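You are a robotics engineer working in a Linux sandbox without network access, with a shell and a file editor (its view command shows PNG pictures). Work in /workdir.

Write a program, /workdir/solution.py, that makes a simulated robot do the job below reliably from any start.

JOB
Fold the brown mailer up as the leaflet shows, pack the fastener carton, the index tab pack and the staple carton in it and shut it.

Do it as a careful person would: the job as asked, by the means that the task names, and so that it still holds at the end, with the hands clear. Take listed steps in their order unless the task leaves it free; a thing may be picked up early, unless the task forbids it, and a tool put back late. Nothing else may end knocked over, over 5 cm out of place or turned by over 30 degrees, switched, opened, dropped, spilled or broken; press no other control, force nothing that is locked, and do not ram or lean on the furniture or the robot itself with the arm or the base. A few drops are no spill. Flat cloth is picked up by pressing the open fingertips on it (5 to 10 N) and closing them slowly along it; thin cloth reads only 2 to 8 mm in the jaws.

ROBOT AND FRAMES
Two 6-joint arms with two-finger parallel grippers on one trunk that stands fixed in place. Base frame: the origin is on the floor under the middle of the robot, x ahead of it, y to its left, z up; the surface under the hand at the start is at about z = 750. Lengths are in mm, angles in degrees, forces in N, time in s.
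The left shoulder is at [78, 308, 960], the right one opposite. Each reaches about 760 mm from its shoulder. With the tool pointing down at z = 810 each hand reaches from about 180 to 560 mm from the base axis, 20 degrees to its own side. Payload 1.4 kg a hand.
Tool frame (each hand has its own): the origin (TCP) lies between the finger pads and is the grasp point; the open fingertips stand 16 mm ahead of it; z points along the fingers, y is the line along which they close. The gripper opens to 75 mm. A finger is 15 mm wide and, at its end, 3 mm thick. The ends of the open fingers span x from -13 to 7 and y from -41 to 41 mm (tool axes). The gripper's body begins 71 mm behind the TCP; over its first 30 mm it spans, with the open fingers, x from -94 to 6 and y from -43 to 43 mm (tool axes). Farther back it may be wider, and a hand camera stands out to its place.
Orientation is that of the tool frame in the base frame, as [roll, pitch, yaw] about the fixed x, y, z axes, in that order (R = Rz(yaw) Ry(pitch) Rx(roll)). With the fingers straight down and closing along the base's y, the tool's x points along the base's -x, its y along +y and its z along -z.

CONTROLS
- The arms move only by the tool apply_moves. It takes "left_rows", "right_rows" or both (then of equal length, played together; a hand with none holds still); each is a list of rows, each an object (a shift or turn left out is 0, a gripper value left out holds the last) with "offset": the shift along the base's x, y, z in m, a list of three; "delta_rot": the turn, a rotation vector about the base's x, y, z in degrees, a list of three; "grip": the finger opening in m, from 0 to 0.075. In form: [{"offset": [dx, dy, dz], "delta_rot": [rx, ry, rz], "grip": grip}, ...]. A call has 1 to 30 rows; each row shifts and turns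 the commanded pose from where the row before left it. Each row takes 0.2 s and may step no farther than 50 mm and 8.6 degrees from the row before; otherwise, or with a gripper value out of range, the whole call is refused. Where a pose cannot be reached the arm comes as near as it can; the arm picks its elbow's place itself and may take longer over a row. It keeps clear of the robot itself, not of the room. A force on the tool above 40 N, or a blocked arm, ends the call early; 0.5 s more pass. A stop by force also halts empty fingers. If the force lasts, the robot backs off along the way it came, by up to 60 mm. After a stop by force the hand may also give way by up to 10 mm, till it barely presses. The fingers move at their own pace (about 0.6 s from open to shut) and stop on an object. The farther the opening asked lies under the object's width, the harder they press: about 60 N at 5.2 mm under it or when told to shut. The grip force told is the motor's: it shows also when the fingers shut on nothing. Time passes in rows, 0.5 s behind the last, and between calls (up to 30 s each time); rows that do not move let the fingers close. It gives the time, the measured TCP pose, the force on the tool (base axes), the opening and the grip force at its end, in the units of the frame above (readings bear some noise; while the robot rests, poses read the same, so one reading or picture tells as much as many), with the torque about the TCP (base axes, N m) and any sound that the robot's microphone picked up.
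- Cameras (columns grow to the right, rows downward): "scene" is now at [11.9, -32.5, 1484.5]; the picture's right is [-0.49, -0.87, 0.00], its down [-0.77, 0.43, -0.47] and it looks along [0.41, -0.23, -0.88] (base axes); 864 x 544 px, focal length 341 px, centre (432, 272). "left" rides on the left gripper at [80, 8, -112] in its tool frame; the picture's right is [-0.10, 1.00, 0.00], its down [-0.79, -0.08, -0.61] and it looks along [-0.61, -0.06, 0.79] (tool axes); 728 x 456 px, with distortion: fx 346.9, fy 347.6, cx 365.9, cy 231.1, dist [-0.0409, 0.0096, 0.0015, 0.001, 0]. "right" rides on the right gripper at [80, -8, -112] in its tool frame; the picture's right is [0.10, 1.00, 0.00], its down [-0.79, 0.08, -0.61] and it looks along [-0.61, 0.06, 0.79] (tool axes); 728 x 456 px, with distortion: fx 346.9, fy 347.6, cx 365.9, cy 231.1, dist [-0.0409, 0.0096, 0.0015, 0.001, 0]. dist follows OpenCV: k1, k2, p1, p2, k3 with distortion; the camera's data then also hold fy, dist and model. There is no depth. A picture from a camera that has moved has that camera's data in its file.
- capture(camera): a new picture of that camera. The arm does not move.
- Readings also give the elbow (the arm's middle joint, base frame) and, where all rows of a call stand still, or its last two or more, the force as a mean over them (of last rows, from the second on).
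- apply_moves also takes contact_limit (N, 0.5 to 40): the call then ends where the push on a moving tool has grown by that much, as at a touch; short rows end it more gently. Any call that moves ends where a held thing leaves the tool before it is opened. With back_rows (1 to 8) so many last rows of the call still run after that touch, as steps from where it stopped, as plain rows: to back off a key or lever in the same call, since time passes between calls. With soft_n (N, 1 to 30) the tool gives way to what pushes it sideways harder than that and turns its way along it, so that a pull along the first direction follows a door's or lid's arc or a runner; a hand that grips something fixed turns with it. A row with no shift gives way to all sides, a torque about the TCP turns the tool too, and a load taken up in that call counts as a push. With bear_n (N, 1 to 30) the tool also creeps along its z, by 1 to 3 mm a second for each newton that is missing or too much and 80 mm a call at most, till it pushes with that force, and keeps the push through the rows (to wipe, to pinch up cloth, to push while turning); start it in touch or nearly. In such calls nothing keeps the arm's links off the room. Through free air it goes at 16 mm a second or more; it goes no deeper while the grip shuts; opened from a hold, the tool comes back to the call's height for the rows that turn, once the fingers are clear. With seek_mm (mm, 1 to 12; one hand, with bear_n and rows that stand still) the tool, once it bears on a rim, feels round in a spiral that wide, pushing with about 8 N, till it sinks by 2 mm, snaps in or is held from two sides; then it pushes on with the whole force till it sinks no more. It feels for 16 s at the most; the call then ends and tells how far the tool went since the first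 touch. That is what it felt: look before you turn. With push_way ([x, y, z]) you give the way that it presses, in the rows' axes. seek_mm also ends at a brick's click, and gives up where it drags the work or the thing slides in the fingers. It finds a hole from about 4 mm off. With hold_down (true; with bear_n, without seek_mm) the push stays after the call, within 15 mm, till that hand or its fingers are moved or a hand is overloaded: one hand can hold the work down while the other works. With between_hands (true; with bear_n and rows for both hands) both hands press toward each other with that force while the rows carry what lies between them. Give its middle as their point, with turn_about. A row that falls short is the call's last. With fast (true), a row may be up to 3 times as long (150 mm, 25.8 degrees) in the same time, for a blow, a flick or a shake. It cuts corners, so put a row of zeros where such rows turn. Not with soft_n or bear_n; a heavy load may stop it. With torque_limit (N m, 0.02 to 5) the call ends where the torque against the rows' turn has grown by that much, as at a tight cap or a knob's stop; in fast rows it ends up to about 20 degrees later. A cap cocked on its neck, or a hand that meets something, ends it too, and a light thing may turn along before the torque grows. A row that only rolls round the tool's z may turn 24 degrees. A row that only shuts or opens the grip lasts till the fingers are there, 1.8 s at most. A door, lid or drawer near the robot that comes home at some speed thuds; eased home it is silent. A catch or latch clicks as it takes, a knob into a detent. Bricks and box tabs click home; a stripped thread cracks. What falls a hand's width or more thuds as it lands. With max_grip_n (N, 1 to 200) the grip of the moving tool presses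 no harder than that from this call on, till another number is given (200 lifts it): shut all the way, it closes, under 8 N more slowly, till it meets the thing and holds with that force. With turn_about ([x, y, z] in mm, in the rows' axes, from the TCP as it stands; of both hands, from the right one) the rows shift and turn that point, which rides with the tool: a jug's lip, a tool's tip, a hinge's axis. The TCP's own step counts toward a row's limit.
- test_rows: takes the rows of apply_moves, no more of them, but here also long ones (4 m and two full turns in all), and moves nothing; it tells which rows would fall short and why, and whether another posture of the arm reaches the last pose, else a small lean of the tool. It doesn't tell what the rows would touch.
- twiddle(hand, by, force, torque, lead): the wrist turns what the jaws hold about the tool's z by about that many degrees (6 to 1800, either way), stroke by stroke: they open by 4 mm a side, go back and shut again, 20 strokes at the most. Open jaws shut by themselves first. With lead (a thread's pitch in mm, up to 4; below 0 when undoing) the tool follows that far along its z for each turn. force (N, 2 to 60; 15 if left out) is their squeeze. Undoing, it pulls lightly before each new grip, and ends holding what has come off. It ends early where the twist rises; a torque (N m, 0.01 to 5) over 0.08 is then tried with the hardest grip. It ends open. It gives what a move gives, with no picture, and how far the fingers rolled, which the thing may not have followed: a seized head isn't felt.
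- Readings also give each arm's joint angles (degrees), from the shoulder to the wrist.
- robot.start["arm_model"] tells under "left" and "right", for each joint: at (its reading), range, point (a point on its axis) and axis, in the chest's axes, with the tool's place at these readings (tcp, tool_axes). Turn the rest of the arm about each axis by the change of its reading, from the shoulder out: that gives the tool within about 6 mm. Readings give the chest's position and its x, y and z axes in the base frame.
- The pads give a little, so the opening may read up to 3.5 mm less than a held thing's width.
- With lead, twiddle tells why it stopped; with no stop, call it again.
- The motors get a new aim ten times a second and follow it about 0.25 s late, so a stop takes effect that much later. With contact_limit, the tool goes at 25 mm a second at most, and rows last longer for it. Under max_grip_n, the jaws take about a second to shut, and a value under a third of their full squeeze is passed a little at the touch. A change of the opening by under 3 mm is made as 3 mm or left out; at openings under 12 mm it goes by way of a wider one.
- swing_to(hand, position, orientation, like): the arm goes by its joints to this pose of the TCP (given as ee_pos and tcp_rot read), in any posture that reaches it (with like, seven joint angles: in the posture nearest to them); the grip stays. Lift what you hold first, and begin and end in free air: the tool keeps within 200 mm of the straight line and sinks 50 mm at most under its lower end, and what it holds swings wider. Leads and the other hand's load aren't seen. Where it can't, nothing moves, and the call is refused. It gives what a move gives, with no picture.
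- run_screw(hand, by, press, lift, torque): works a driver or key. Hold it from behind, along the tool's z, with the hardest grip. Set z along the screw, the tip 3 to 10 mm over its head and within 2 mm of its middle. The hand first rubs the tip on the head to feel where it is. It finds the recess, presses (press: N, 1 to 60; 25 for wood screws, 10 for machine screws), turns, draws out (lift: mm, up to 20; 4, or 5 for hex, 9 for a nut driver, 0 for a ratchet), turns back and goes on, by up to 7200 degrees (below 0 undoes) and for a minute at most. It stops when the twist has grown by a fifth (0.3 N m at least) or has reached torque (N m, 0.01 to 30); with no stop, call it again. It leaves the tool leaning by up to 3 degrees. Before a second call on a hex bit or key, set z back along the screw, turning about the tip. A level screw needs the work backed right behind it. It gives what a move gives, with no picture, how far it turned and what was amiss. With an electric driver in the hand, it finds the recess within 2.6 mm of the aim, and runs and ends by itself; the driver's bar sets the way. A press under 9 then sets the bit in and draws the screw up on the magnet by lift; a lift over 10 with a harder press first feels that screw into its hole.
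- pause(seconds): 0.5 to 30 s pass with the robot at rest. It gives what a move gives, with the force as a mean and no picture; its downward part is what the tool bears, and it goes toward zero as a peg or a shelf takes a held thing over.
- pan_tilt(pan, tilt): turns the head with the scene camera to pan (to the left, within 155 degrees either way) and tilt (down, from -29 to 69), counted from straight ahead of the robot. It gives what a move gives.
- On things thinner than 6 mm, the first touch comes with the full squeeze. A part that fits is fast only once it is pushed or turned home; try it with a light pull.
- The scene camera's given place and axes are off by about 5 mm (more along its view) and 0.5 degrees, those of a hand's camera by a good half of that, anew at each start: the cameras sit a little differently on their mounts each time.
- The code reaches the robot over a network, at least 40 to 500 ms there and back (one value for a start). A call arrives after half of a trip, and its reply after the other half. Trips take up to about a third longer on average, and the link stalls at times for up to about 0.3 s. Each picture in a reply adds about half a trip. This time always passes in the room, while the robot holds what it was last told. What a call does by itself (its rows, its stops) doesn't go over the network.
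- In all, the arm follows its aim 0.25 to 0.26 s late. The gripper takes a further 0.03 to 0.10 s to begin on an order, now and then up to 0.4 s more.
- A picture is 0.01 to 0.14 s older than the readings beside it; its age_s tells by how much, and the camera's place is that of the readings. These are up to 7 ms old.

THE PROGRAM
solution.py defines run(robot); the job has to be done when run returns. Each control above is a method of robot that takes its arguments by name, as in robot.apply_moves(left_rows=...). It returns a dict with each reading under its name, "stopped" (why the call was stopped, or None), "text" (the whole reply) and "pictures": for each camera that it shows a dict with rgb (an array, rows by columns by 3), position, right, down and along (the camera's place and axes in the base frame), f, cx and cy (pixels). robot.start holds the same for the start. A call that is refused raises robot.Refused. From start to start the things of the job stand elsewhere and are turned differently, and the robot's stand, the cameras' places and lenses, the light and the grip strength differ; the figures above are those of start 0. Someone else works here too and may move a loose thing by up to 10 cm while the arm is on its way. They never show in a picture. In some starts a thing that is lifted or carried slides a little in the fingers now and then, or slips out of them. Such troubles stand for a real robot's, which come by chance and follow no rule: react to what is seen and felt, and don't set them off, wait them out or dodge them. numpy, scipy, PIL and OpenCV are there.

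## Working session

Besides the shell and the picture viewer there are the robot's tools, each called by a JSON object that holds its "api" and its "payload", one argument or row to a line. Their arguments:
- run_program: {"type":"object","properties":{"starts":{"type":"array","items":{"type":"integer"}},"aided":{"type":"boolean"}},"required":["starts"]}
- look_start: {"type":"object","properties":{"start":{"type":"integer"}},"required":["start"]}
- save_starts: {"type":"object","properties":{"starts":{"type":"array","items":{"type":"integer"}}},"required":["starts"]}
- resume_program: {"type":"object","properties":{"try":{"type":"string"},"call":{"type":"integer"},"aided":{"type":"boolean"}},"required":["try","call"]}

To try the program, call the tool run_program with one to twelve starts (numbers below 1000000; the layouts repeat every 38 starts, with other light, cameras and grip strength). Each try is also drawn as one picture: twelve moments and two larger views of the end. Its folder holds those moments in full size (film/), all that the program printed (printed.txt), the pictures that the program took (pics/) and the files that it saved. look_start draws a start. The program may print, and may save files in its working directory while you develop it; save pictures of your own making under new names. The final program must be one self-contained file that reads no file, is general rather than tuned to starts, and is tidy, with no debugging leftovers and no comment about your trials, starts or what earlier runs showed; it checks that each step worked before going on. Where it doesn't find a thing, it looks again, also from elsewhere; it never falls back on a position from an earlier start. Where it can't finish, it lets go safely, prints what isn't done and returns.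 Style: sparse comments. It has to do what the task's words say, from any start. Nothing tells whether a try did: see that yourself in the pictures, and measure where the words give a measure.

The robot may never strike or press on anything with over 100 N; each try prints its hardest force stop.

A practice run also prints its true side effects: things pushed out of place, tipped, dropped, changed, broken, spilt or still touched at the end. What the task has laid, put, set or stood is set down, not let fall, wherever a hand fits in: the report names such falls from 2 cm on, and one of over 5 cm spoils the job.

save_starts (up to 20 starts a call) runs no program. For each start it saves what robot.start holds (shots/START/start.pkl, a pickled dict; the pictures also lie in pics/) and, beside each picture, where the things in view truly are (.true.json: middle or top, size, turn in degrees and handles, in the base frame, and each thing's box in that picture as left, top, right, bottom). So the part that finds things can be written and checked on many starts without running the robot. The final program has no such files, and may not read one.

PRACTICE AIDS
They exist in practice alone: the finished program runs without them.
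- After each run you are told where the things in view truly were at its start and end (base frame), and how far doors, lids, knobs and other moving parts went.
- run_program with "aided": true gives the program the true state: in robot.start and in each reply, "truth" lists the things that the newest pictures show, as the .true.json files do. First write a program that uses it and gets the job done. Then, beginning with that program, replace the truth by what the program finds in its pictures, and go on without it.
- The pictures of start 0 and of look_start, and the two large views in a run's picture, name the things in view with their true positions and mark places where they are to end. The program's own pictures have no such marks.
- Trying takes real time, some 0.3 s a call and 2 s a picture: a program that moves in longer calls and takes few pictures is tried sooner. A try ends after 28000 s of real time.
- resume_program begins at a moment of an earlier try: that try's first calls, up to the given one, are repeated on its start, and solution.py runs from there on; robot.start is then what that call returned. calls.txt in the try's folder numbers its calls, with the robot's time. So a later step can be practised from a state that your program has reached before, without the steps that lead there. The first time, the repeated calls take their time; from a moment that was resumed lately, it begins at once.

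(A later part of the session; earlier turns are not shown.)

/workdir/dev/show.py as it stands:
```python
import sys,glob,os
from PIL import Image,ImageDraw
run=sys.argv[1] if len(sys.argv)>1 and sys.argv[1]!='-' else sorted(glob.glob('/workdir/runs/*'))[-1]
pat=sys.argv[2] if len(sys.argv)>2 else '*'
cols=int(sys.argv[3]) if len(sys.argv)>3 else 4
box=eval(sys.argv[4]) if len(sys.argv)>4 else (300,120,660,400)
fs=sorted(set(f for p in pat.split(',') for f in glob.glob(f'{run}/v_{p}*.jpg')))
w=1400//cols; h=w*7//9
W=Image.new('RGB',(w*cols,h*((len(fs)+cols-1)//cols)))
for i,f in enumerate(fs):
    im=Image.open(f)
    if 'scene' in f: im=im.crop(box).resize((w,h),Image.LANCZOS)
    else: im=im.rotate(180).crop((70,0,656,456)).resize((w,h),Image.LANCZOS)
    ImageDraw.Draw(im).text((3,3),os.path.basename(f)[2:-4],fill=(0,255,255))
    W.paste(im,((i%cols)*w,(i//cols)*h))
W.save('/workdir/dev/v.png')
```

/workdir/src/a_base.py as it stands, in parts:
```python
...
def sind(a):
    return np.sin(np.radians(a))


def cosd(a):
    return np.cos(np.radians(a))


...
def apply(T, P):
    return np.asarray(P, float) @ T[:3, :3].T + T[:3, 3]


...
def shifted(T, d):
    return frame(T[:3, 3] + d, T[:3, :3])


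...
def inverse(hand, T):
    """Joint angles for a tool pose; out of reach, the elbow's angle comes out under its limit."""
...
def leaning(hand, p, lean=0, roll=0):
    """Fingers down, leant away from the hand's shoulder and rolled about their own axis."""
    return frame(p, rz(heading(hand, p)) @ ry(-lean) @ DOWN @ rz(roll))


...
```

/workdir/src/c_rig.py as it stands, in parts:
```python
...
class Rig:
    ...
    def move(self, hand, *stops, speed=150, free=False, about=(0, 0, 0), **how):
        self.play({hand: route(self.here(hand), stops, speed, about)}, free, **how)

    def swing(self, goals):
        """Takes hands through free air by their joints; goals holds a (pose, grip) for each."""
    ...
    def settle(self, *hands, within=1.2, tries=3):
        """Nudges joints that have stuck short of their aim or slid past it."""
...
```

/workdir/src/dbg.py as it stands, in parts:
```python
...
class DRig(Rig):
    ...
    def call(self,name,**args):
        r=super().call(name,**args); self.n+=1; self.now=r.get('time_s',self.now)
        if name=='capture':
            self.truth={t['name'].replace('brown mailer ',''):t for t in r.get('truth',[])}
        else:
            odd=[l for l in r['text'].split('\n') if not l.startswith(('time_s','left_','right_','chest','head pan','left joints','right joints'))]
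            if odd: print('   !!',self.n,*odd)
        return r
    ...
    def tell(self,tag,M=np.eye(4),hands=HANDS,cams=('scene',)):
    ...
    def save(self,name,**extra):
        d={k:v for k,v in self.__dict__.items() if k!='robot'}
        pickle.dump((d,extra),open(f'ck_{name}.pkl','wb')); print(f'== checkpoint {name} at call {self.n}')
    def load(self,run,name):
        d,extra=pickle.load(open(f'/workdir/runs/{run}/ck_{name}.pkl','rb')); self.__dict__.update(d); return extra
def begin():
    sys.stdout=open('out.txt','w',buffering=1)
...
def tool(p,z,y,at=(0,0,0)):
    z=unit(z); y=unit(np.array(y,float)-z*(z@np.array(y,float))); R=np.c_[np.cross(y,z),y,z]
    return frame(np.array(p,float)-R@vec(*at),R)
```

{"api": "resume_program", "payload": {
  "try": "008_start13",
  "call": 20,
  "aided": true
}}

```text
start 13: the program crashed; ended at 59 s after 2 calls; force stops 0; side effects: mailer is still touched; picture: runs/011_start13/film.png
truly, at the start (base frame, mm): brown mailer middle [356.0, -57.0, 751.0], turned -102.0 degrees; fastener carton middle [348.0, 295.0, 766.0], turned -94.0 degrees; brown mailer inside top [360.0, -58.0, 753.0], turned -102.0 degrees; index tab pack middle [433.0, 294.0, 766.0], turned -90.0 degrees; staple carton middle [518.0, 294.0, 766.0], turned -87.0 degrees; brown mailer front wall middle [266.0, -38.0, 751.0], turned to 0.0 degrees (shut 90.0, open 0.0); goods board middle [433.0, 294.0, 754.0], turned -90.0 degrees; brown mailer right front ear middle [244.0, -152.0, 751.0], turned to -0.0 degrees (shut 90.0, open 0.0); brown mailer left front ear middle [291.0, 75.0, 751.0], turned to -0.0 degrees (shut 90.0, open 0.0); brown mailer right outer wall middle [330.0, -182.0, 751.0], turned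 to -0.0 degrees (shut 90.0, open 0.0); brown mailer left outer wall middle [382.0, 68.0, 751.0], turned to -0.0 degrees (shut 90.0, open 0.0); brown mailer back wall middle [446.0, -76.0, 751.0], turned to -0.0 degrees (shut 90.0, open 0.0); brown mailer right wall top middle [323.0, -219.0, 751.0], turned to 0.0 degrees (shut 90.0, open 0.0); brown mailer left wall top middle [389.0, 106.0, 751.0], turned to 0.0 degrees (shut 90.0, open 0.0); brown mailer left inner wall middle [397.0, 142.0, 751.0], turned to 0.0 degrees (shut 90.0, open 0.0); brown mailer right back ear middle [421.0, -188.0, 751.0], turned to 0.0 degrees (shut 90.0, open 0.0)
truly, at the end (base frame, mm): brown mailer middle [356.0, -57.0, 751.0], turned -102.0 degrees; fastener carton middle [348.0, 295.0, 766.0], turned -94.0 degrees; brown mailer inside top [360.0, -58.0, 753.0], turned -102.0 degrees; index tab pack middle [433.0, 294.0, 766.0], turned -90.0 degrees; staple carton middle [518.0, 294.0, 766.0], turned -87.0 degrees; brown mailer left outer wall middle [382.0, 68.0, 751.0], turned to 0.0 degrees (shut 90.0, open 0.0); brown mailer back wall middle [446.0, -76.0, 751.0], turned to 0.0 degrees (shut 90.0, open 0.0); brown mailer left back ear middle [468.0, 38.0, 751.0], turned to 0.0 degrees (shut 90.0, open 0.0); brown mailer left wall top middle [389.0, 106.0, 751.0], turned to 0.0 degrees (shut 90.0, open 0.0); brown mailer front wall middle [266.0, -38.0, 752.0], turned to 0.0 degrees (shut 90.0, open 0.0); brown mailer left front ear middle [291.0, 75.0, 751.0], turned to -0.0 degrees (shut 90.0, open 0.0); brown mailer left inner wall middle [397.0, 142.0, 751.0], turned to 0.0 degrees (shut 90.0, open 0.0); brown mailer lid middle [535.0, -94.0, 751.0], turned to 0.0 degrees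 (shut 90.0, open 0.0); brown mailer right outer wall middle [330.0, -182.0, 752.0], turned to -0.0 degrees (shut 90.0, open 0.0); brown mailer right back ear middle [421.0, -188.0, 751.0], turned to -0.0 degrees (shut 90.0, open 0.0); brown mailer right front ear middle [244.0, -152.0, 752.0], turned to -0.0 degrees (shut 90.0, open 0.0)
truly, parts that move: brown mailer front wall turns from 90 (shut) to 0 (open) degrees: 0 at the start, 0 to 0 on the way, 0 at the end; brown mailer right front ear turns from 90 (shut) to 0 (open) degrees: -0 at the start, -0 to -0 on the way, -0 at the end; brown mailer left front ear turns from 90 (shut) to 0 (open) degrees: -0 at the start, -0 to -0 on the way, -0 at the end; brown mailer right outer wall turns from 90 (shut) to 0 (open) degrees: -0 at the start, -0 to -0 on the way, -0 at the end; brown mailer left outer wall turns from 90 (shut) to 0 (open) degrees: -0 at the start, -0 to -0 on the way, 0 at the end; brown mailer back wall turns from 90 (shut) to 0 (open) degrees: -0 at the start, -0 to -0 on the way, 0 at the end; brown mailer right wall top turns from 90 (shut) to 0 (open) degrees: 0 at the start, 0 to 0 on the way, 0 at the end; brown mailer left wall top turns from 90 (shut) to 0 (open) degrees: 0 at the start, 0 to 0 on the way, 0 at the end
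Traceback (most recent call last):
  File "solution.py", line 12, in run
    rig.swing({'right':(P(95,35,5),o)}); rig.move('right',(P(74,8,5),o,60)); rig.settle('right')
    ~~~~~~~~~^^^^^^^^^^^^^^^^^^^^^^^^^^
  File "/workdir/src/c_rig.py", line 100, in swing
    self.play(paths, free=True)
    ~~~~~~~~~^^^^^^^^^^^^^^^^^^
  File "/workdir/src/c_rig.py", line 45, in play
    raise Trouble(f'the {h} arm cannot reach {T[:3, 3].round()} {q.round()}')
a_base.Trouble: the right arm cannot reach [ 274. -138.  847.] [ 34.  -0. 136.  37.  94. 122.]
```

```bash
cd /workdir; cat $(ls -d runs/* | tail -1)/out.txt; python3 dev/show.py
```

```text
[array([ 51.7,  12.4, 148. ,  17.6,  94.6, 155.8]), array([ 67.8,   2.8, 151.8,  18.6, 129.5, 169.5]), array([ 51.4,   7.8, 152.7,   0.4, 125.8, 149.3])]Traceback (most recent call last):
    fh = fp.fileno()
         ^^^^^^^^^
AttributeError: '_idat' object has no attribute 'fileno'

During handling of the above exception, another exception occurred:

Traceback (most recent call last):
  File "/workdir/dev/show.py", line 16, in <module>
    W.save('/workdir/dev/v.png')
    ~~~~~~^^^^^^^^^^^^^^^^^^^^^^
ValueError: cannot write empty image
```

View /workdir/dev/v.png

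```bash
cd /workdir; ls; ls runs; wc -l src/*.py; cat solution.py
```

```text
dev
pics
runs
shots
solution.py
src
start0
002_start1
004_start1
005_start13
006_start13
006_start16
007_start6
008_start13
009_start13
010_start13
011_start13
  208 src/a_base.py
  210 src/b_cam.py
  155 src/c_rig.py
   60 src/dbg.py
  633 total
import sys; sys.path.insert(0,'/workdir/src')
from dbg import *
def run(robot):
    begin(); rig=DRig(robot); M=rig.load('008_start13','cal')['M']
    T=leaning('left',apply(M,(-55,25,50)),15,-20)
    rig.swing({'left':(T,30)}); rig.move('left',(shifted(T,(0,0,-25)),30,60),(shifted(T,(0,0,-46)),30,20))
    o=40; U=55
    def P(r,a,tilt): return M@tool((U,-57.5-r*cosd(a),r*sind(a)),(0,sind(tilt),-cosd(tilt)),(0,cosd(tilt),sind(tilt)),(2,-o/2,16))
    tip=lambda: apply(inv(M)@rig.arms['right'].pose,(2,-o/2,16))
    def say(t): rig.tell(t,M,[],cams=('right',)); print('      ',tip(),M[:3,:3].T@rig.arms['right'].force)
    print([inverse('right',P(*x)) for x in [(75,0,5),(60,60,40),(50,130,40)]])
    rig.swing({'right':(P(95,35,5),o)}); rig.move('right',(P(74,8,5),o,60)); rig.settle('right')
    rig.move('right',(P(73,-1,5),o,15),(P(60,-1,5),o,15)); say('edge')
    for a in (10,20,30,40):
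        rig.move('right',(P(60,a,5+a*.4),o,25)); say(f'a{a}')
    rig.save('up',M=M)
    for a in (50,60,75,90):
        rig.move('right',(P(50,a,30),o,25)); say(f'a{a}')
    rig.move('right',*[(P(50,a,30),o,40) for a in (75,60,45,30,20)]); say('back')
    rig.call('pause',seconds=5); say('later')
    rig.save('back',M=M)
```

```bash
cd /workdir; cat src/a_base.py src/c_rig.py src/dbg.py
```

```text
import numpy as np
import cv2
from scipy.optimize import least_squares
from scipy.spatial.transform import Rotation

HANDS = ('left', 'right')
TABLE = 750.0
CARD = 2.7


class Trouble(Exception):
    """A step did not work."""


# ---------------------------------------------------------------- geometry

def vec(*a):
    return np.array(a, float)


def unit(v):
    return np.asarray(v, float) / np.linalg.norm(v)


def sind(a):
    return np.sin(np.radians(a))


def cosd(a):
    return np.cos(np.radians(a))


def wrap(a):
    return (a + 180) % 360 - 180


def rx(a):
    c, s = cosd(a), sind(a)
    return np.array([[1, 0, 0], [0, c, -s], [0, s, c]])


def ry(a):
    c, s = cosd(a), sind(a)
    return np.array([[c, 0, s], [0, 1, 0], [-s, 0, c]])


def rz(a):
    c, s = cosd(a), sind(a)
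    return np.array([[c, -s, 0], [s, c, 0], [0, 0, 1]])


def to_rotvec(R):
    return Rotation.from_matrix(R).as_rotvec(degrees=True)


def from_rotvec(w):
    return Rotation.from_rotvec(w, degrees=True).as_matrix()


def frame(p=(0, 0, 0), R=np.eye(3)):
    T = np.eye(4)
    T[:3, :3], T[:3, 3] = R, p
    return T


def inv(T):
    return frame(-T[:3, :3].T @ T[:3, 3], T[:3, :3].T)


def apply(T, P):
    return np.asarray(P, float) @ T[:3, :3].T + T[:3, 3]


def flat(x, y, yaw, z=TABLE):
    return frame((x, y, z), rz(yaw))


def yaw_of(T):
    return np.degrees(np.arctan2(T[1, 0], T[0, 0]))


def gap(A, B):
    """Distance (mm) and angle (degrees) between two frames."""
    c = (np.trace(A[:3, :3].T @ B[:3, :3]) - 1) / 2
    return np.linalg.norm(A[:3, 3] - B[:3, 3]), np.degrees(np.arccos(np.clip(c, -1, 1)))


def blend(A, B, t, about=(0, 0, 0)):
    R = from_rotvec(t * to_rotvec(B[:3, :3] @ A[:3, :3].T)) @ A[:3, :3]
    return frame((1 - t) * apply(A, about) + t * apply(B, about) - R @ vec(*about), R)


def shifted(T, d):
    return frame(T[:3, 3] + d, T[:3, :3])


# ---------------------------------------------------------------- arm and hand

LIMITS = np.array([[-148, 173], [-88, 118], [24, 175], [-88, 88], [2, 178], [-118, 118]], float)
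MIRROR = np.diag([1., -1, 1, 1])
SHOULDER = vec(60, -300, 960)
FLANGE = np.array([[0, 0, 1.], [0, 1, 0], [-1, 0, 0]])
DOWN = np.diag([-1., 1, -1])
# Sections of a finger: z, x of its back edge, thickness. Its straight edge lies at x = 6.5.
FIN = [(16, -3, 3), (3, -16, 5), (-13, -32, 7.5), (-26, -45, 13), (-37, -60, 17.5), (-45, -94, 21),
       (-53, -94, 24), (-70, -94, 24)]


def forward(hand, q):
    R = rz(q[0])
    p = SHOULDER + R @ vec(20, 0, 0)
    for turn, link in ((q[1], (0, 0, 264)), (q[2] - 90, (245, 0, 60)), (q[3], (74, 0, 0))):
        R = R @ ry(turn)
        p = p + R @ vec(*link)
    R = R @ rz(90 - q[4]) @ rx(q[5])
    T = frame(p + R @ vec(166.3, 0, -44), R @ FLANGE)
    return MIRROR @ T @ MIRROR if hand == 'left' else T


def inverse(hand, T):
    """Joint angles for a tool pose; out of reach, the elbow's angle comes out under its limit."""
    if hand == 'left':
        T = MIRROR @ T @ MIRROR
    R = T[:3, :3]
    w = T[:3, 3] - 166.3 * R[:, 2] - 44 * R[:, 0] - SHOULDER
    q1 = np.degrees(np.arctan2(w[1], w[0]))
    M = rz(-q1) @ R @ FLANGE.T
    q5 = np.degrees(np.arccos(np.clip(M[1, 0], -1, 1)))
    pitch = np.degrees(np.arctan2(-M[2, 0], M[0, 0]))
    N = rz(q5 - 90) @ ry(-pitch) @ M
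    q6 = np.degrees(np.arctan2(N[2, 1], N[1, 1]))
    x, z = np.hypot(w[0], w[1]) - 20 - 74 * cosd(pitch), w[2] + 74 * sind(pitch)
    fore = np.hypot(245, 60)
    c = (x * x + z * z - 264 ** 2 - fore ** 2) / (2 * 264 * fore)
    bend = np.arccos(np.clip(c, -1, 1))
    q2 = np.degrees(np.arctan2(x, z) - np.arctan2(fore * np.sin(bend), 264 + fore * np.cos(bend)))
    q3 = np.degrees(bend + np.arctan2(60, 245)) - 100 * max(c - 1, 0)
    return vec(q1, q2, q3, wrap(pitch - q2 - q3 + 90), q5, q6)


def slack(q):
    return min((q - LIMITS[:, 0]).min(), (LIMITS[:, 1] - q).min())


def camera_mount(hand):
    s = 1 if hand == 'left' else -1
    along, right = unit((-80, -8 * s, 104)), unit((-8 * s, 80, 0))
    return frame((80, 7.85 * s, -111), np.c_[right, np.cross(along, right), along])


def hand_solids(opening):
    solids = []
    for s in (1, -1):
        rings = [np.array([(x, s * (opening / 2 + y), z) for x in (back, 6.5) for y in (0, thick)])
                 for z, back, thick in FIN]
        solids += [np.vstack(pair) for pair in zip(rings, rings[1:])]
    return solids + [np.array([(x, y, z) for x in (-94, 6) for y in (-43, 43) for z in (-65, -85)], float)]


def heading(hand, p):
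    return np.degrees(np.arctan2(p[1] - (300 if hand == 'left' else -300), p[0] - 60))


def leaning(hand, p, lean=0, roll=0):
    """Fingers down, leant away from the hand's shoulder and rolled about their own axis."""
    return frame(p, rz(heading(hand, p)) @ ry(-lean) @ DOWN @ rz(roll))


class Arm:
    """What is known of one arm: its joints' offsets, play and friction, and its camera's seat."""
    PLAY = vec(.3, .05, 0, .1, .18, .08)

    def __init__(self, hand, reply):
        self.hand = hand
        self.offset = np.zeros(6)
        self.mount = camera_mount(hand)
        self.lag = {1: vec(.5, .9, 1.1, 1.3, 1., .9), -1: vec(.55, 1.9, 1.2, 1.3, 1.1, 1.)}
        self.way = np.zeros(6)
        self.read(reply)
        self.command = self.reading
        self.aim = self.q.copy()
        self.grip = self.opening

    def read(self, reply):
        h = self.hand
        self.reading = frame(reply[h + '_ee_pos'],
                             Rotation.from_euler('xyz', reply[h + '_tcp_rot'], degrees=True).as_matrix())
        self.q = inverse(h, self.reading)
        self.opening = reply[h + '_opening']
        self.force = vec(*reply[h + '_contact_force'])

    def true_joints(self, q):
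        return q + self.offset - self.PLAY * self.way

    @property
    def pose(self):
        return forward(self.hand, self.true_joints(self.q))

    @property
    def goal(self):
        return forward(self.hand, self.aim + self.offset)

    def joints_for(self, T):
        return inverse(self.hand, T) - self.offset

    def lead(self, way):
        """How far each joint's command has to run ahead of it."""
        return way * (np.where(way > 0, self.lag[1], self.lag[-1]) + self.PLAY)
from b_cam import *


# ---------------------------------------------------------------- moving the arms

def route(start, stops, speed=150, about=(0, 0, 0)):
    """Rows from a (pose, grip) through stops (pose, grip[, speed]); speeds in mm a second."""
    rows = []
    A, grip = start[:2]
    for stop in stops:
        B, to = stop[0], grip if stop[1] is None else stop[1]
        pace = (stop[2] if len(stop) > 2 else speed) / 5
        far = np.linalg.norm(apply(B, about) - apply(A, about))
        n = int(np.ceil(max(1, far / pace, gap(A, B)[1] / min(7, pace / 1.5), abs(to - grip) / max(pace, 12))))
        rows += [(blend(A, B, k / n, about), grip + (to - grip) * k / n) for k in range(1, n + 1)]
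        A, grip = B, to
    return rows


class Rig:
    def __init__(self, robot):
        self.robot = robot
        self.arms = {h: Arm(h, robot.start) for h in HANDS}
        self.heard = []
        self.sightings = []
        self.tips = []
        self.scene_error = np.eye(4)

    def call(self, name, **args):
        return getattr(self.robot, name)(**args)

    def here(self, hand):
        return self.arms[hand].goal, self.arms[hand].grip

    def play(self, paths, free=False, **how):
        """Plays rows of (true pose, grip) with each joint led by its friction."""
        n = max(map(len, paths.values()))
        plans = {}
        for h, path in paths.items():
            arm = self.arms[h]
            aim, way, plan = arm.aim, arm.way, []
            for T, grip in path + path[-1:] * (n - len(path)):
                q = arm.joints_for(T)
                if slack(q) < -1:
                    raise Trouble(f'the {h} arm cannot reach {T[:3, 3].round()} {q.round()}')
                way = np.clip(way + (q - aim) / .12, -1, 1)
                aim = q
                plan.append((aim, way, grip))
            plans[h] = plan
        self.send(plans, **how)
        if free:
            for h in paths:
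                arm = self.arms[h]
                for way in (1, -1):
                    short = np.clip((arm.aim + arm.PLAY * way - arm.q) * way, -.6, .6)
                    arm.lag[way] += .3 * short * (arm.way == way)

    def send(self, plans, **how):
        rows = {h: [] for h in plans}
        for step in zip(*plans.values()):
            targets = {}
            for h, (aim, way, _) in zip(plans, step):
                q = np.clip(aim + self.arms[h].lead(way), LIMITS[:, 0] + (1, 1, -4, .5, .5, .5), LIMITS[:, 1] - .5)
                targets[h] = forward(h, q)
            parts = int(max(np.ceil(max(np.divide(gap(self.arms[h].command, T), (49, 8.4)))) for h, T in targets.items()))
            parts = max(parts, 1)
            for h, (aim, way, grip) in zip(plans, step):
                arm = self.arms[h]
                row = {'offset': ((targets[h][:3, 3] - arm.command[:3, 3]) / parts / 1000).tolist(),
                       'delta_rot': (to_rotvec(targets[h][:3, :3] @ arm.command[:3, :3].T) / parts).tolist(),
                       'grip': float(np.clip(grip, 0, 75)) / 1000}
                rows[h] += [row] * parts
                arm.command, arm.aim, arm.way, arm.grip = targets[h], aim, way, grip
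        total = len(rows[h])
        for a in range(0, total, 30):
            reply = self.call('apply_moves', **{h + '_rows': r[a:a + 30] for h, r in rows.items()}, **how)
            self.take(reply)
            if reply['stopped'] or 'out of reach' in reply['text']:
                raise Trouble('stopped: ' + reply['text'])

    def take(self, reply):
        for arm in self.arms.values():
            arm.read(reply)

    def move(self, hand, *stops, speed=150, free=False, about=(0, 0, 0), **how):
        self.play({hand: route(self.here(hand), stops, speed, about)}, free, **how)

    def swing(self, goals):
        """Takes hands through free air by their joints; goals holds a (pose, grip) for each."""
        paths = {}
        for h, (T, grip) in goals.items():
            arm = self.arms[h]
            q = arm.joints_for(T)
            n = int(np.ceil(max(np.abs(q - arm.aim).max() / 5, gap(arm.goal, T)[0] / 32, 1))) + 2
            ease = np.linspace(0, 1, n + 1)[1:]
            ease = .5 * ease + .25 * (1 - np.cos(np.pi * ease))
            paths[h] = [(forward(h, arm.aim + (q - arm.aim) * t + arm.offset), arm.grip if grip is None else grip)
                        for t in ease]
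            paths[h].append(paths[h][-1])
        self.play(paths, free=True)

    def settle(self, *hands, within=1.2, tries=3):
        """Nudges joints that have stuck short of their aim or slid past it."""
        for _ in range(tries):
            plans = {}
            for h in hands:
                arm = self.arms[h]
                if gap(arm.pose, arm.goal)[0] < within:
                    continue
                miss = arm.aim + arm.offset - arm.true_joints(arm.q)
                way = np.where(np.abs(miss) > .12, np.sign(miss), arm.way)
                for s in (1, -1):
                    arm.lag[s] += (arm.way == s) * np.where(way == s, .8, .4) * np.clip(miss * s, -.6, .6)
                plans[h] = [(arm.aim, way, arm.grip)] * 2
            if not plans:
                return
            self.send(plans)

    def look(self, name):
        view = View(name, self.call('capture', camera=name)['pictures'][name])
        if name == 'scene':
            view.T = view.told @ self.scene_error
            return view
        arm = self.arms[name]
        view.q = inverse(name, view.told @ inv(camera_mount(name))) - arm.PLAY * arm.way
        view.T = forward(name, view.q + arm.offset) @ arm.mount
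        view.hide(hand_solids(arm.opening), 12, arm.mount)
        return view

    def calibrate(self, M):
        """Fits the joints' offsets, the cameras' seats and the blank's pose to all sightings."""
        def unpack(x):
            arms = {h: (x[k:k + 6], frame(x[k + 6:k + 9], from_rotvec(x[k + 9:k + 12])))
                    for h, k in zip(HANDS, (3, 15))}
            seats = {h: frame(camera_mount(h)[:3, 3] + E[:3, 3], E[:3, :3] @ camera_mount(h)[:3, :3])
                     for h, (_, E) in arms.items()}
            return flat(M[0, 3] + x[0], M[1, 3] + x[1], yaw_of(M) + x[2]), {h: a[0] for h, a in arms.items()}, seats

        def residuals(x):
            blank, offsets, seats = unpack(x)
            r = [x / np.r_[7, 7, .6, np.tile([1.2, 1, 1, 3, 2.5, 2.5, 3, 3, 3, .4, .4, .4], 2)]]
            for view, T in self.sightings:
                h = view.name
                E = inv(forward(h, view.q + offsets[h])) @ blank @ T @ inv(seats[h])
                r += [E[:3, 3] / .8, to_rotvec(E[:3, :3]) / .25]
            for view, tip, uv in self.tips:
                r.append((view.project(tip, seats[view.name]) - uv) / .7)
            return np.concatenate(r)

        fit = least_squares(residuals, np.zeros(27), loss='soft_l1', max_nfev=25)
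        blank, offsets, seats = unpack(fit.x)
        for h, arm in self.arms.items():
            arm.offset, arm.mount = offsets[h], seats[h]
        self.misfit = fit.fun[27:]
        return blank
import sys,pickle,os,time
from c_rig import *
from PIL import Image
np.set_printoptions(precision=1,suppress=True,linewidth=200)
SHORT={'front wall':'F','back wall':'B','left front ear':'lfe','right front ear':'rfe','left back ear':'lbe','right back ear':'rbe','left outer wall':'lo','right outer wall':'ro','left wall top':'lt','right wall top':'rt','left inner wall':'li','right inner wall':'ri','lid':'L','left lid wing':'lw','right lid wing':'rw','tuck flap':'T'}
class DRig(Rig):
    n=0; now=0; full=False; truth={}; quiet=False
    def call(self,name,**args):
        r=super().call(name,**args); self.n+=1; self.now=r.get('time_s',self.now)
        if name=='capture':
            self.truth={t['name'].replace('brown mailer ',''):t for t in r.get('truth',[])}
        else:
            odd=[l for l in r['text'].split('\n') if not l.startswith(('time_s','left_','right_','chest','head pan','left joints','right joints'))]
            if odd: print('   !!',self.n,*odd)
        return r
    def state(self):
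        t=self.truth; m=t.get('brown mailer')
        s=' '.join(f"{v}={t[k]['now']:.0f}" for k,v in SHORT.items() if k in t and (abs(t[k]['now'])>.5 or self.full))
        return (f"M={m['centre'][0]:.0f},{m['centre'][1]:.0f},{m['centre'][2]:.0f} {m['yaw']:.0f} t{m['tilt']} " if m else '')+s
    def tell(self,tag,M=np.eye(4),hands=HANDS,cams=('scene',)):
        tr={}
        for c in cams:
            v=self.look(c); tr.update(self.truth); Image.fromarray(v.rgb).save(f'v_{self.n:03d}_{tag.replace(" ","_")}_{c}.jpg',quality=90)
        self.truth=tr
        s=''
        for h in hands:
            a=self.arms[h]; s+=f" {h[0]}: p={apply(inv(M),a.pose[:3,3])} e={M[:3,:3].T@(a.pose[:3,3]-a.goal[:3,3])} o={a.opening:.0f}"
        print(f'#{self.n} {self.now:.0f}s {tag}:',self.state() if cams else '',s)
    def save(self,name,**extra):
        d={k:v for k,v in self.__dict__.items() if k!='robot'}
        pickle.dump((d,extra),open(f'ck_{name}.pkl','wb')); print(f'== checkpoint {name} at call {self.n}')
    def load(self,run,name):
        d,extra=pickle.load(open(f'/workdir/runs/{run}/ck_{name}.pkl','rb')); self.__dict__.update(d); return extra
def begin():
    sys.stdout=open('out.txt','w',buffering=1)
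PARK={'left':leaning('left',(230,470,960)),'right':leaning('right',(230,-470,960))}
def calib(rig):
    rig.swing({h:(PARK[h],75) for h in HANDS})
    sv=rig.look('scene'); M=spot_blank(sv); S,q=fit_blank(sv,M,(8,5,3,2))
    X=sv.T@inv(S); M=flat(X[0,3],X[1,3],yaw_of(X)); M0=M; print('scene',M[:3,3],yaw_of(M),q)
    for h in HANDS:
        for k,(d,lean,roll) in enumerate([((-40,0,130),10,0),((-10,0,70),25,55),((-10,0,70),10,-55),((-30,0,60),35,0)]):
            p=M[:3,3]+rz(heading(h,M[:3,3]))@vec(*d)
            while slack(inverse(h,leaning(h,p,lean,roll)))<6:
                lean+=2; p=p-rz(heading(h,p))@vec(5,0,0)
            rig.swing({h:(leaning(h,p,lean,roll),75)})
            v=rig.look(h); T,q=fit_blank(v,M,(24,20,16,12,8,5,3,3),rough=True)
            print(h,k,round(q,2),np.array(gap(M@T,v.T)))
            if q>.6:
                rig.sightings.append((v,T)); rig.tips+=[(v,t,uv) for t,uv in find_fingertips(v,rig.arms[h].opening)]
                M=rig.calibrate(M0)
        rig.swing({h:(PARK[h],75)})
    rig.scene_error=inv(sv.told)@M@S
    print('M',M[:3,3],yaw_of(M),'misfit',np.sqrt((rig.misfit**2).mean()),len(rig.tips))
    for h,a in rig.arms.items(): print(a.offset,a.mount[:3,3]-camera_mount(h)[:3,3],a.lag)
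    for v,_ in rig.sightings: v.rgb=v.soft=v.hidden=None
    return M
def tool(p,z,y,at=(0,0,0)):
    z=unit(z); y=unit(np.array(y,float)-z*(z@np.array(y,float))); R=np.c_[np.cross(y,z),y,z]
    return frame(np.array(p,float)-R@vec(*at),R)
```

```bash
cd /workdir; cat src/b_cam.py; cat dev/show.py; ls dev
```

```text
from a_base import *


# ---------------------------------------------------------------- pictures

def sample(img, uv, border=None):
    shape = uv.shape[:-1]
    uv = uv.reshape(1, -1, 2) if uv.ndim == 2 else uv
    how = dict(borderMode=cv2.BORDER_REPLICATE) if border is None else dict(borderValue=border)
    out = cv2.remap(img, uv.astype(np.float32), None, cv2.INTER_LINEAR, **how)
    return out.reshape(shape + img.shape[2:])


class View:
    """A picture with its camera; T is the best known pose, told the one that the robot gave."""

    def __init__(self, name, data):
        self.name = name
        self.rgb = data['rgb']
        self.h, self.w = self.rgb.shape[:2]
        u, _, vt = np.linalg.svd(np.array([data['right'], data['down'], data['along']], float).T)
        self.T = self.told = frame(data['position'], u @ vt)
        self.f = vec(data['f'], data.get('fy', data['f']))
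        self.centre = vec(data['cx'], data['cy'])
        self.dist = vec(*data.get('dist', [0] * 5))
        self.soft = cv2.GaussianBlur(self.rgb.astype(np.float32), (0, 0), 0.7)
        self.hidden = np.zeros((self.h, self.w), np.float32)

    def project(self, P, T=None):
        T = self.T if T is None else T
        c = (P - T[:3, 3]) @ T[:3, :3]
        z = np.maximum(c[..., 2], 1e-3)
        x, y = c[..., 0] / z, c[..., 1] / z
        k1, k2, p1, p2, k3 = self.dist
        r2 = np.minimum(x * x + y * y, 3)
        k = 1 + r2 * (k1 + r2 * (k2 + r2 * k3))
        xy = np.stack([x * k + 2 * p1 * x * y + p2 * (r2 + 2 * x * x),
                       y * k + p1 * (r2 + 2 * y * y) + 2 * p2 * x * y], -1)
        return np.clip(xy * self.f + self.centre, -9000, 9000)

    def on_level(self, uv, z):
        K = np.array([[self.f[0], 0, self.centre[0]], [0, self.f[1], self.centre[1]], [0, 0, 1]])
        n = cv2.undistortPoints(np.asarray(uv, float).reshape(-1, 1, 2), K, self.dist).reshape(-1, 2)
        d = np.c_[n, np.ones(len(n))] @ self.T[:3, :3].T
        return self.T[:3, 3] + d * ((z - self.T[2, 3]) / d[:, 2:])

    def shows(self, uv):
        inside = (uv > 3).all(-1) & (uv < (self.w - 4, self.h - 4)).all(-1)
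        return inside & (sample(self.hidden, uv) < .5)

    def hide(self, solids, grow, T=None):
        mask = np.zeros((self.h, self.w), np.uint8)
        for P in solids:
            cv2.fillConvexPoly(mask, cv2.convexHull(self.project(P, T).astype(np.int32)), 1)
        mask = cv2.dilate(mask, np.ones((2 * grow + 1,) * 2, np.uint8))
        self.hidden = np.maximum(self.hidden, mask)

    def from_above(self, T, us, vs):
        """The picture laid out on the plane of the frame T; rows run along vs."""
        U, V = np.meshgrid(us, vs)
        return sample(self.soft, self.project(apply(T, np.stack([U, V, 0 * U], -1))), 0)

    def colour_at(self, P):
        uv = self.project(P)
        uv = uv[self.shows(uv)]
        if len(uv) < 5:
            raise Trouble('the mailer is out of sight')
        return np.median(sample(self.soft, uv), 0)

    def likeness(self, colour):
        d = np.log(self.soft + 6) - np.log(colour + 6).astype(np.float32)
        light = d.mean(-1)
        tint = ((d - light[..., None]) ** 2).sum(-1)
        return np.exp(-tint / (2 * .13 ** 2)) * np.clip((light + 1.1) / .6, 0, 1)


# ---------------------------------------------------------------- the flat blank

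def arc(centre, r, a0, a1, n=5):
    return [(centre[0] + r * cosd(a), centre[1] + r * sind(a)) for a in np.linspace(a0, a1, n)]


EAR = [(92, 60.5), (140, 61), (143.3, 64.5), (143.3, 109), (118, 123.7), (92, 124.3)]
WING = [(92, 130.5), (105, 136.5), (118, 147), (130, 160), (142, 177), (142, 209), (84, 230.3)]
FLAP = [(78, 242)] + arc((62, 283.9), 16, 0, 90) + [(0, 299.9)]
NOTCH = arc((0, -126.2), 10, 90, 0) + [(89, -126.2)]
SLOTS = [[(84.5, v), (84.5, v + 22), (88.3, v + 22), (88.3, v), (84.5, v)] for v in (19.5, -41.5)]
RIM = [NOTCH, [(u, -v) for u, v in EAR[:0:-1]], [(145, -59), (162, -59)],
       [(164, -54.5), (234.5, -52.5), (234.5, -43)], [(234.5, -18), (234.5, 18)],
       [(234.5, 43), (234.5, 52.5), (164, 54.5)], [(162, 59), (145, 59)], EAR[1:], WING, FLAP]


def edge_points(chains, step=4):
    """Points along the right half's cut edges and their mirror images, with outward normals."""
    points, normals = [], []
    for chain in chains:
        for a, b in zip(np.array(chain[:-1], float), np.array(chain[1:], float)):
            n = max(1, round(np.linalg.norm(b - a) / step))
            t = unit(b - a)
            for k in range(n):
                p = a + (b - a) * (k + .5) / n
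                for s in (1, -1):
                    points.append((s * p[0], p[1], CARD))
                    normals.append((s * t[1], -t[0], 0))
    return np.array(points), np.array(normals)


BLANK_EDGE, BLANK_NORMAL = edge_points(RIM + SLOTS)
BLANK_FACE = np.array([(u, v, CARD) for u in range(-70, 71, 10) for v in range(-100, 220, 10)], float)


def spot_blank(view):
    """Rough pose of the flat blank, by its outline in a top view of the desk."""
    step = 4.
    xs, ys = np.arange(-150, 1100, step), np.arange(-850, 700, step)
    top = view.from_above(flat(0, 0, 0, TABLE + CARD), xs, ys)
    light = np.log(top[..., 1] + top[..., 2] + 12)
    n = 85
    best = (-np.inf,)
    for yaw in np.arange(-180, 180, 3.):
        stencil = np.zeros((2 * n + 1,) * 2, np.float32)
        for s in (1, -1):
            ij = np.rint((BLANK_EDGE - 6 * s * BLANK_NORMAL) @ rz(yaw).T / step).astype(int) + n
            np.add.at(stencil, (ij[:, 1], ij[:, 0]), s)
        score = cv2.matchTemplate(light, stencil, cv2.TM_CCORR)
        j, i = np.unravel_index(score.argmax(), score.shape)
        best = max(best, (score[j, i], xs[i + n], ys[j + n], yaw))
    return flat(*best[1:])


def swing_onto_blank(view, M, like, span=72):
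    """Turns a camera's pose till the blank's outline roughly covers what the picture shows."""
    like = np.where(view.hidden > 0, np.nan, cv2.GaussianBlur(like, (0, 0), 3)).astype(np.float32)
    steps = np.arange(-span, span + 1, 4.)
    shifts = np.stack(np.meshgrid(steps, steps), -1).reshape(-1, 1, 2)
    inner, outer = (apply(M, (BLANK_EDGE + s * BLANK_NORMAL)[::3]) for s in (-4, 4))
    best = (-np.inf,)
    for roll in (-5, -2.5, 0, 2.5, 5):
        T = view.T @ frame(R=rz(roll))
        a, b = (sample(like, view.project(P, T)[None] + shifts, np.nan) for P in (inner, outer))
        score = np.nansum(a - b, 1)
        best = max(best, (score.max(), roll, *shifts[score.argmax(), 0]))
    _, roll, du, dv = best
    tilt = np.degrees(vec(.9 * dv, -.85 * du, 0) / view.f[0])
    return view.T @ frame(R=rz(roll) @ from_rotvec(tilt))


def find_edges(view, like, colour, uv, normal, reach):
    """For each point, how far along its normal the card ends, and whether an end was seen."""
    s = np.arange(-reach - 2, reach + 2.1, .5)
    line = uv[:, None] + normal[:, None] * s[None, :, None]
    card, rgb = sample(like, line), sample(view.soft, line)
    strength = np.linalg.norm(rgb[:, 2:-6] - rgb[:, 6:-2], axis=-1) / np.linalg.norm(colour)
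    strength *= np.clip(card[:, :-8] - .7 * card[:, 8:], 0, 1) * (sample(view.hidden, line)[:, 4:-4] < .5)
    s = s[4:-4]
    i, k = np.arange(len(uv)), np.argmax(strength * (1 - .4 * (s / reach) ** 2), 1)
    slope = np.linalg.norm(rgb[:, 3:-5] - rgb[:, 5:-3], axis=-1)
    w = np.maximum(slope - .5 * slope[i, k][:, None], 0) * (np.abs(s[None] - s[k][:, None]) <= 2)
    return (w * s).sum(1) / (w.sum(1) + 1e-9), (strength[i, k] > .06) & (k > 0) & (k < len(s) - 1)


def fit_blank(view, M, reaches, rough=False):
    """The camera's pose relative to the flat blank, and the share of its outline that agrees."""
    colour = view.colour_at(apply(M, BLANK_FACE))
    like = view.likeness(colour)
    T = inv(M) @ (swing_onto_blank(view, M, like) if rough else view.T)
    for reach in reaches:
        uv = view.project(BLANK_EDGE, T)
        seen = view.shows(uv)
        if seen.sum() < 40:
            return T, 0.
        P, N, uv = BLANK_EDGE[seen], BLANK_NORMAL[seen], uv[seen]
        along = view.project(P + np.cross((0, 0, .5), N), T) - uv
        normal = along[:, ::-1] * (1, -1) / (np.linalg.norm(along, axis=1, keepdims=True) + 1e-9)
        normal *= np.sign((normal * (view.project(P + .5 * N, T) - uv)).sum(1, keepdims=True))
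        d, found = find_edges(view, like, colour, uv, normal, reach)
        target = uv + normal * d[:, None]
        for _ in range(4):
            def miss(x):
                moved = frame(T[:3, 3] + x[:3], from_rotvec(x[3:]) @ T[:3, :3])
                return ((target - view.project(P, moved)) * normal).sum(1)
            r = miss(np.zeros(6))
            J = np.array([(r - miss(e)) / .05 for e in .05 * np.eye(6)]).T
            w = found / (1 + (r / max(.5, reach / 4)) ** 2)
            x = np.linalg.solve(J.T @ (J * w[:, None]) + np.diag([.02] * 3 + [.3] * 3), J.T @ (w * r))
            T = frame(T[:3, 3] + x[:3], from_rotvec(x[3:]) @ T[:3, :3])
    return T, (found & (np.abs(r) < 1)).mean()


def find_fingertips(view, opening):
    """Where the two fingertips stand out against the card: (tool point, pixel) pairs."""
    mount = camera_mount(view.name)
    grey = view.soft.sum(-1)
    found = []
    for s in (1, -1):
        tip = vec(6, s * (opening / 2 + 1.5), 15.3)
        uv = view.project(tip, mount)
        u0, v0 = int(uv[0]) - 32, int(uv[1]) - 32
        patch = cv2.resize(grey[v0:v0 + 80, u0:u0 + 64], None, fx=4, fy=4, interpolation=cv2.INTER_CUBIC)
        bright, dark = np.percentile(patch, 70), np.percentile(patch[240:], 8)
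        _, labels, stats, _ = cv2.connectedComponentsWithStats((patch < (bright + dark) / 2).astype(np.uint8))
        if bright < 1.6 * dark or len(stats) < 2:
            continue
        blob = labels == 1 + stats[1:, cv2.CC_STAT_AREA].argmax()
        top = np.flatnonzero(blob.any(1))[0]
        if top < 8 or top > 240 or not (16 < blob[top + 16].sum() < 64 and blob[top + 60].sum() < 130):
            continue
        u = np.nonzero(blob[top:top + 10])[1].mean()
        found.append((tip, vec(u0 + (u + .5) / 4 - .5, v0 + top / 4 - .5)))
    return found
import sys,glob,os
from PIL import Image,ImageDraw
run=sys.argv[1] if len(sys.argv)>1 and sys.argv[1]!='-' else sorted(glob.glob('/workdir/runs/*'))[-1]
pat=sys.argv[2] if len(sys.argv)>2 else '*'
cols=int(sys.argv[3]) if len(sys.argv)>3 else 4
box=eval(sys.argv[4]) if len(sys.argv)>4 else (300,120,660,400)
fs=sorted(set(f for p in pat.split(',') for f in glob.glob(f'{run}/v_{p}*.jpg')))
w=1400//cols; h=w*7//9
W=Image.new('RGB',(w*cols,h*((len(fs)+cols-1)//cols)))
for i,f in enumerate(fs):
    im=Image.open(f)
    if 'scene' in f: im=im.crop(box).resize((w,h),Image.LANCZOS)
    else: im=im.rotate(180).crop((70,0,656,456)).resize((w,h),Image.LANCZOS)
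    ImageDraw.Draw(im).text((3,3),os.path.basename(f)[2:-4],fill=(0,255,255))
    W.paste(im,((i%cols)*w,(i//cols)*h))
W.save('/workdir/dev/v.png')
D.pkl
__pycache__
blank.py
bot.py
geo.py
grip.py
kin.py
lib.py
m0.jpg
m12.jpg
m24.jpg
m36.jpg
plan1.py
poses.pkl
show.py
t1.py
t2.py
t3.py
t4.py
tab.py
v.png
v2.png
views.pkl
vis.py
```

View /workdir/start0/pics/000_scene.png

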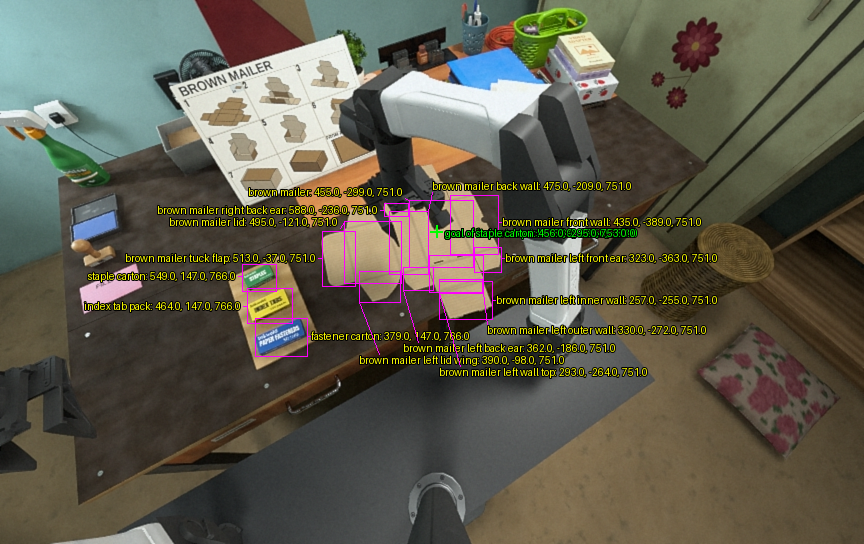

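```bash
cd /workdir; cat > solution.py <<'EOF'
import sys; sys.path.insert(0,'/workdir/src')
from dbg import *
def run(robot):
    begin(); rig=DRig(robot); M=rig.load('008_start13','cal')['M']
    T=leaning('left',apply(M,(-55,25,50)),15,-20)
    rig.swing({'left':(T,30)}); rig.move('left',(shifted(T,(0,0,-25)),30,60),(shifted(T,(0,0,-46)),30,20))
    o=40; U=55
    def P(r,a,tilt): return M@tool((U,-57.5-r*cosd(a),r*sind(a)),(0,sind(tilt),-cosd(tilt)),(0,-cosd(tilt),-sind(tilt)),(2,o/2,16))
    tip=lambda: apply(inv(M)@rig.arms['right'].pose,(2,o/2,16))
    def say(t): rig.tell(t,M,[],cams=('right',)); print('      ',tip(),M[:3,:3].T@rig.arms['right'].force)
    print([inverse('right',P(*x)) for x in [(75,0,5),(60,60,40),(50,130,40)]])
    rig.swing({'right':(P(95,35,5),o)}); rig.move('right',(P(74,8,5),o,60)); rig.settle('right')
    rig.move('right',(P(73,-1,5),o,15),(P(60,-1,5),o,15)); say('edge')
    for a in (10,20,30,40):
        rig.move('right',(P(60,a,5+a*.4),o,25)); say(f'a{a}')
    rig.save('up',M=M)
    for a in (50,60,75,90):
        rig.move('right',(P(50,a,30),o,25)); say(f'a{a}')
    rig.move('right',*[(P(50,a,30),o,40) for a in (75,60,45,30,20)]); say('back')
    rig.call('pause',seconds=5); say('later')
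    rig.save('back',M=M)
EOF
python3 - <<'EOF'
import sys; sys.path.insert(0,'/workdir/src')
from dbg import *
d,e=pickle.load(open('/workdir/runs/008_start13/ck_cal.pkl','rb')); M=e['M']
o=40;U=55
def P(r,a,tilt): return M@tool((U,-57.5-r*cosd(a),r*sind(a)),(0,sind(tilt),-cosd(tilt)),(0,-cosd(tilt),-sind(tilt)),(2,o/2,16))
for x in [(95,35,5),(75,0,5),(60,60,40),(50,130,40)]: print(inverse('right',P(*x)),P(*x)[:3,3],P(*x)[:3,0])
EOF
```

```text
[ 59.3  17.4 122.9  38.3  94.8 -16.6] [218.2 -85.3 822.2] [-0.2 -1.   0. ]
[ 58.8  26.1 126.4  26.   94.8 -17.1] [220.9 -86.  767.7] [-0.2 -1.   0. ]
[ 70.3  19.9 129.5  26.  129.8  -7.2] [251.5 -93.7 827.1] [-0.2 -1.   0. ]
[ 58.6  22.7 130.2  13.1 127.9 -22.1] [ 311.7 -108.9  813.4] [-0.2 -1.   0. ]
```

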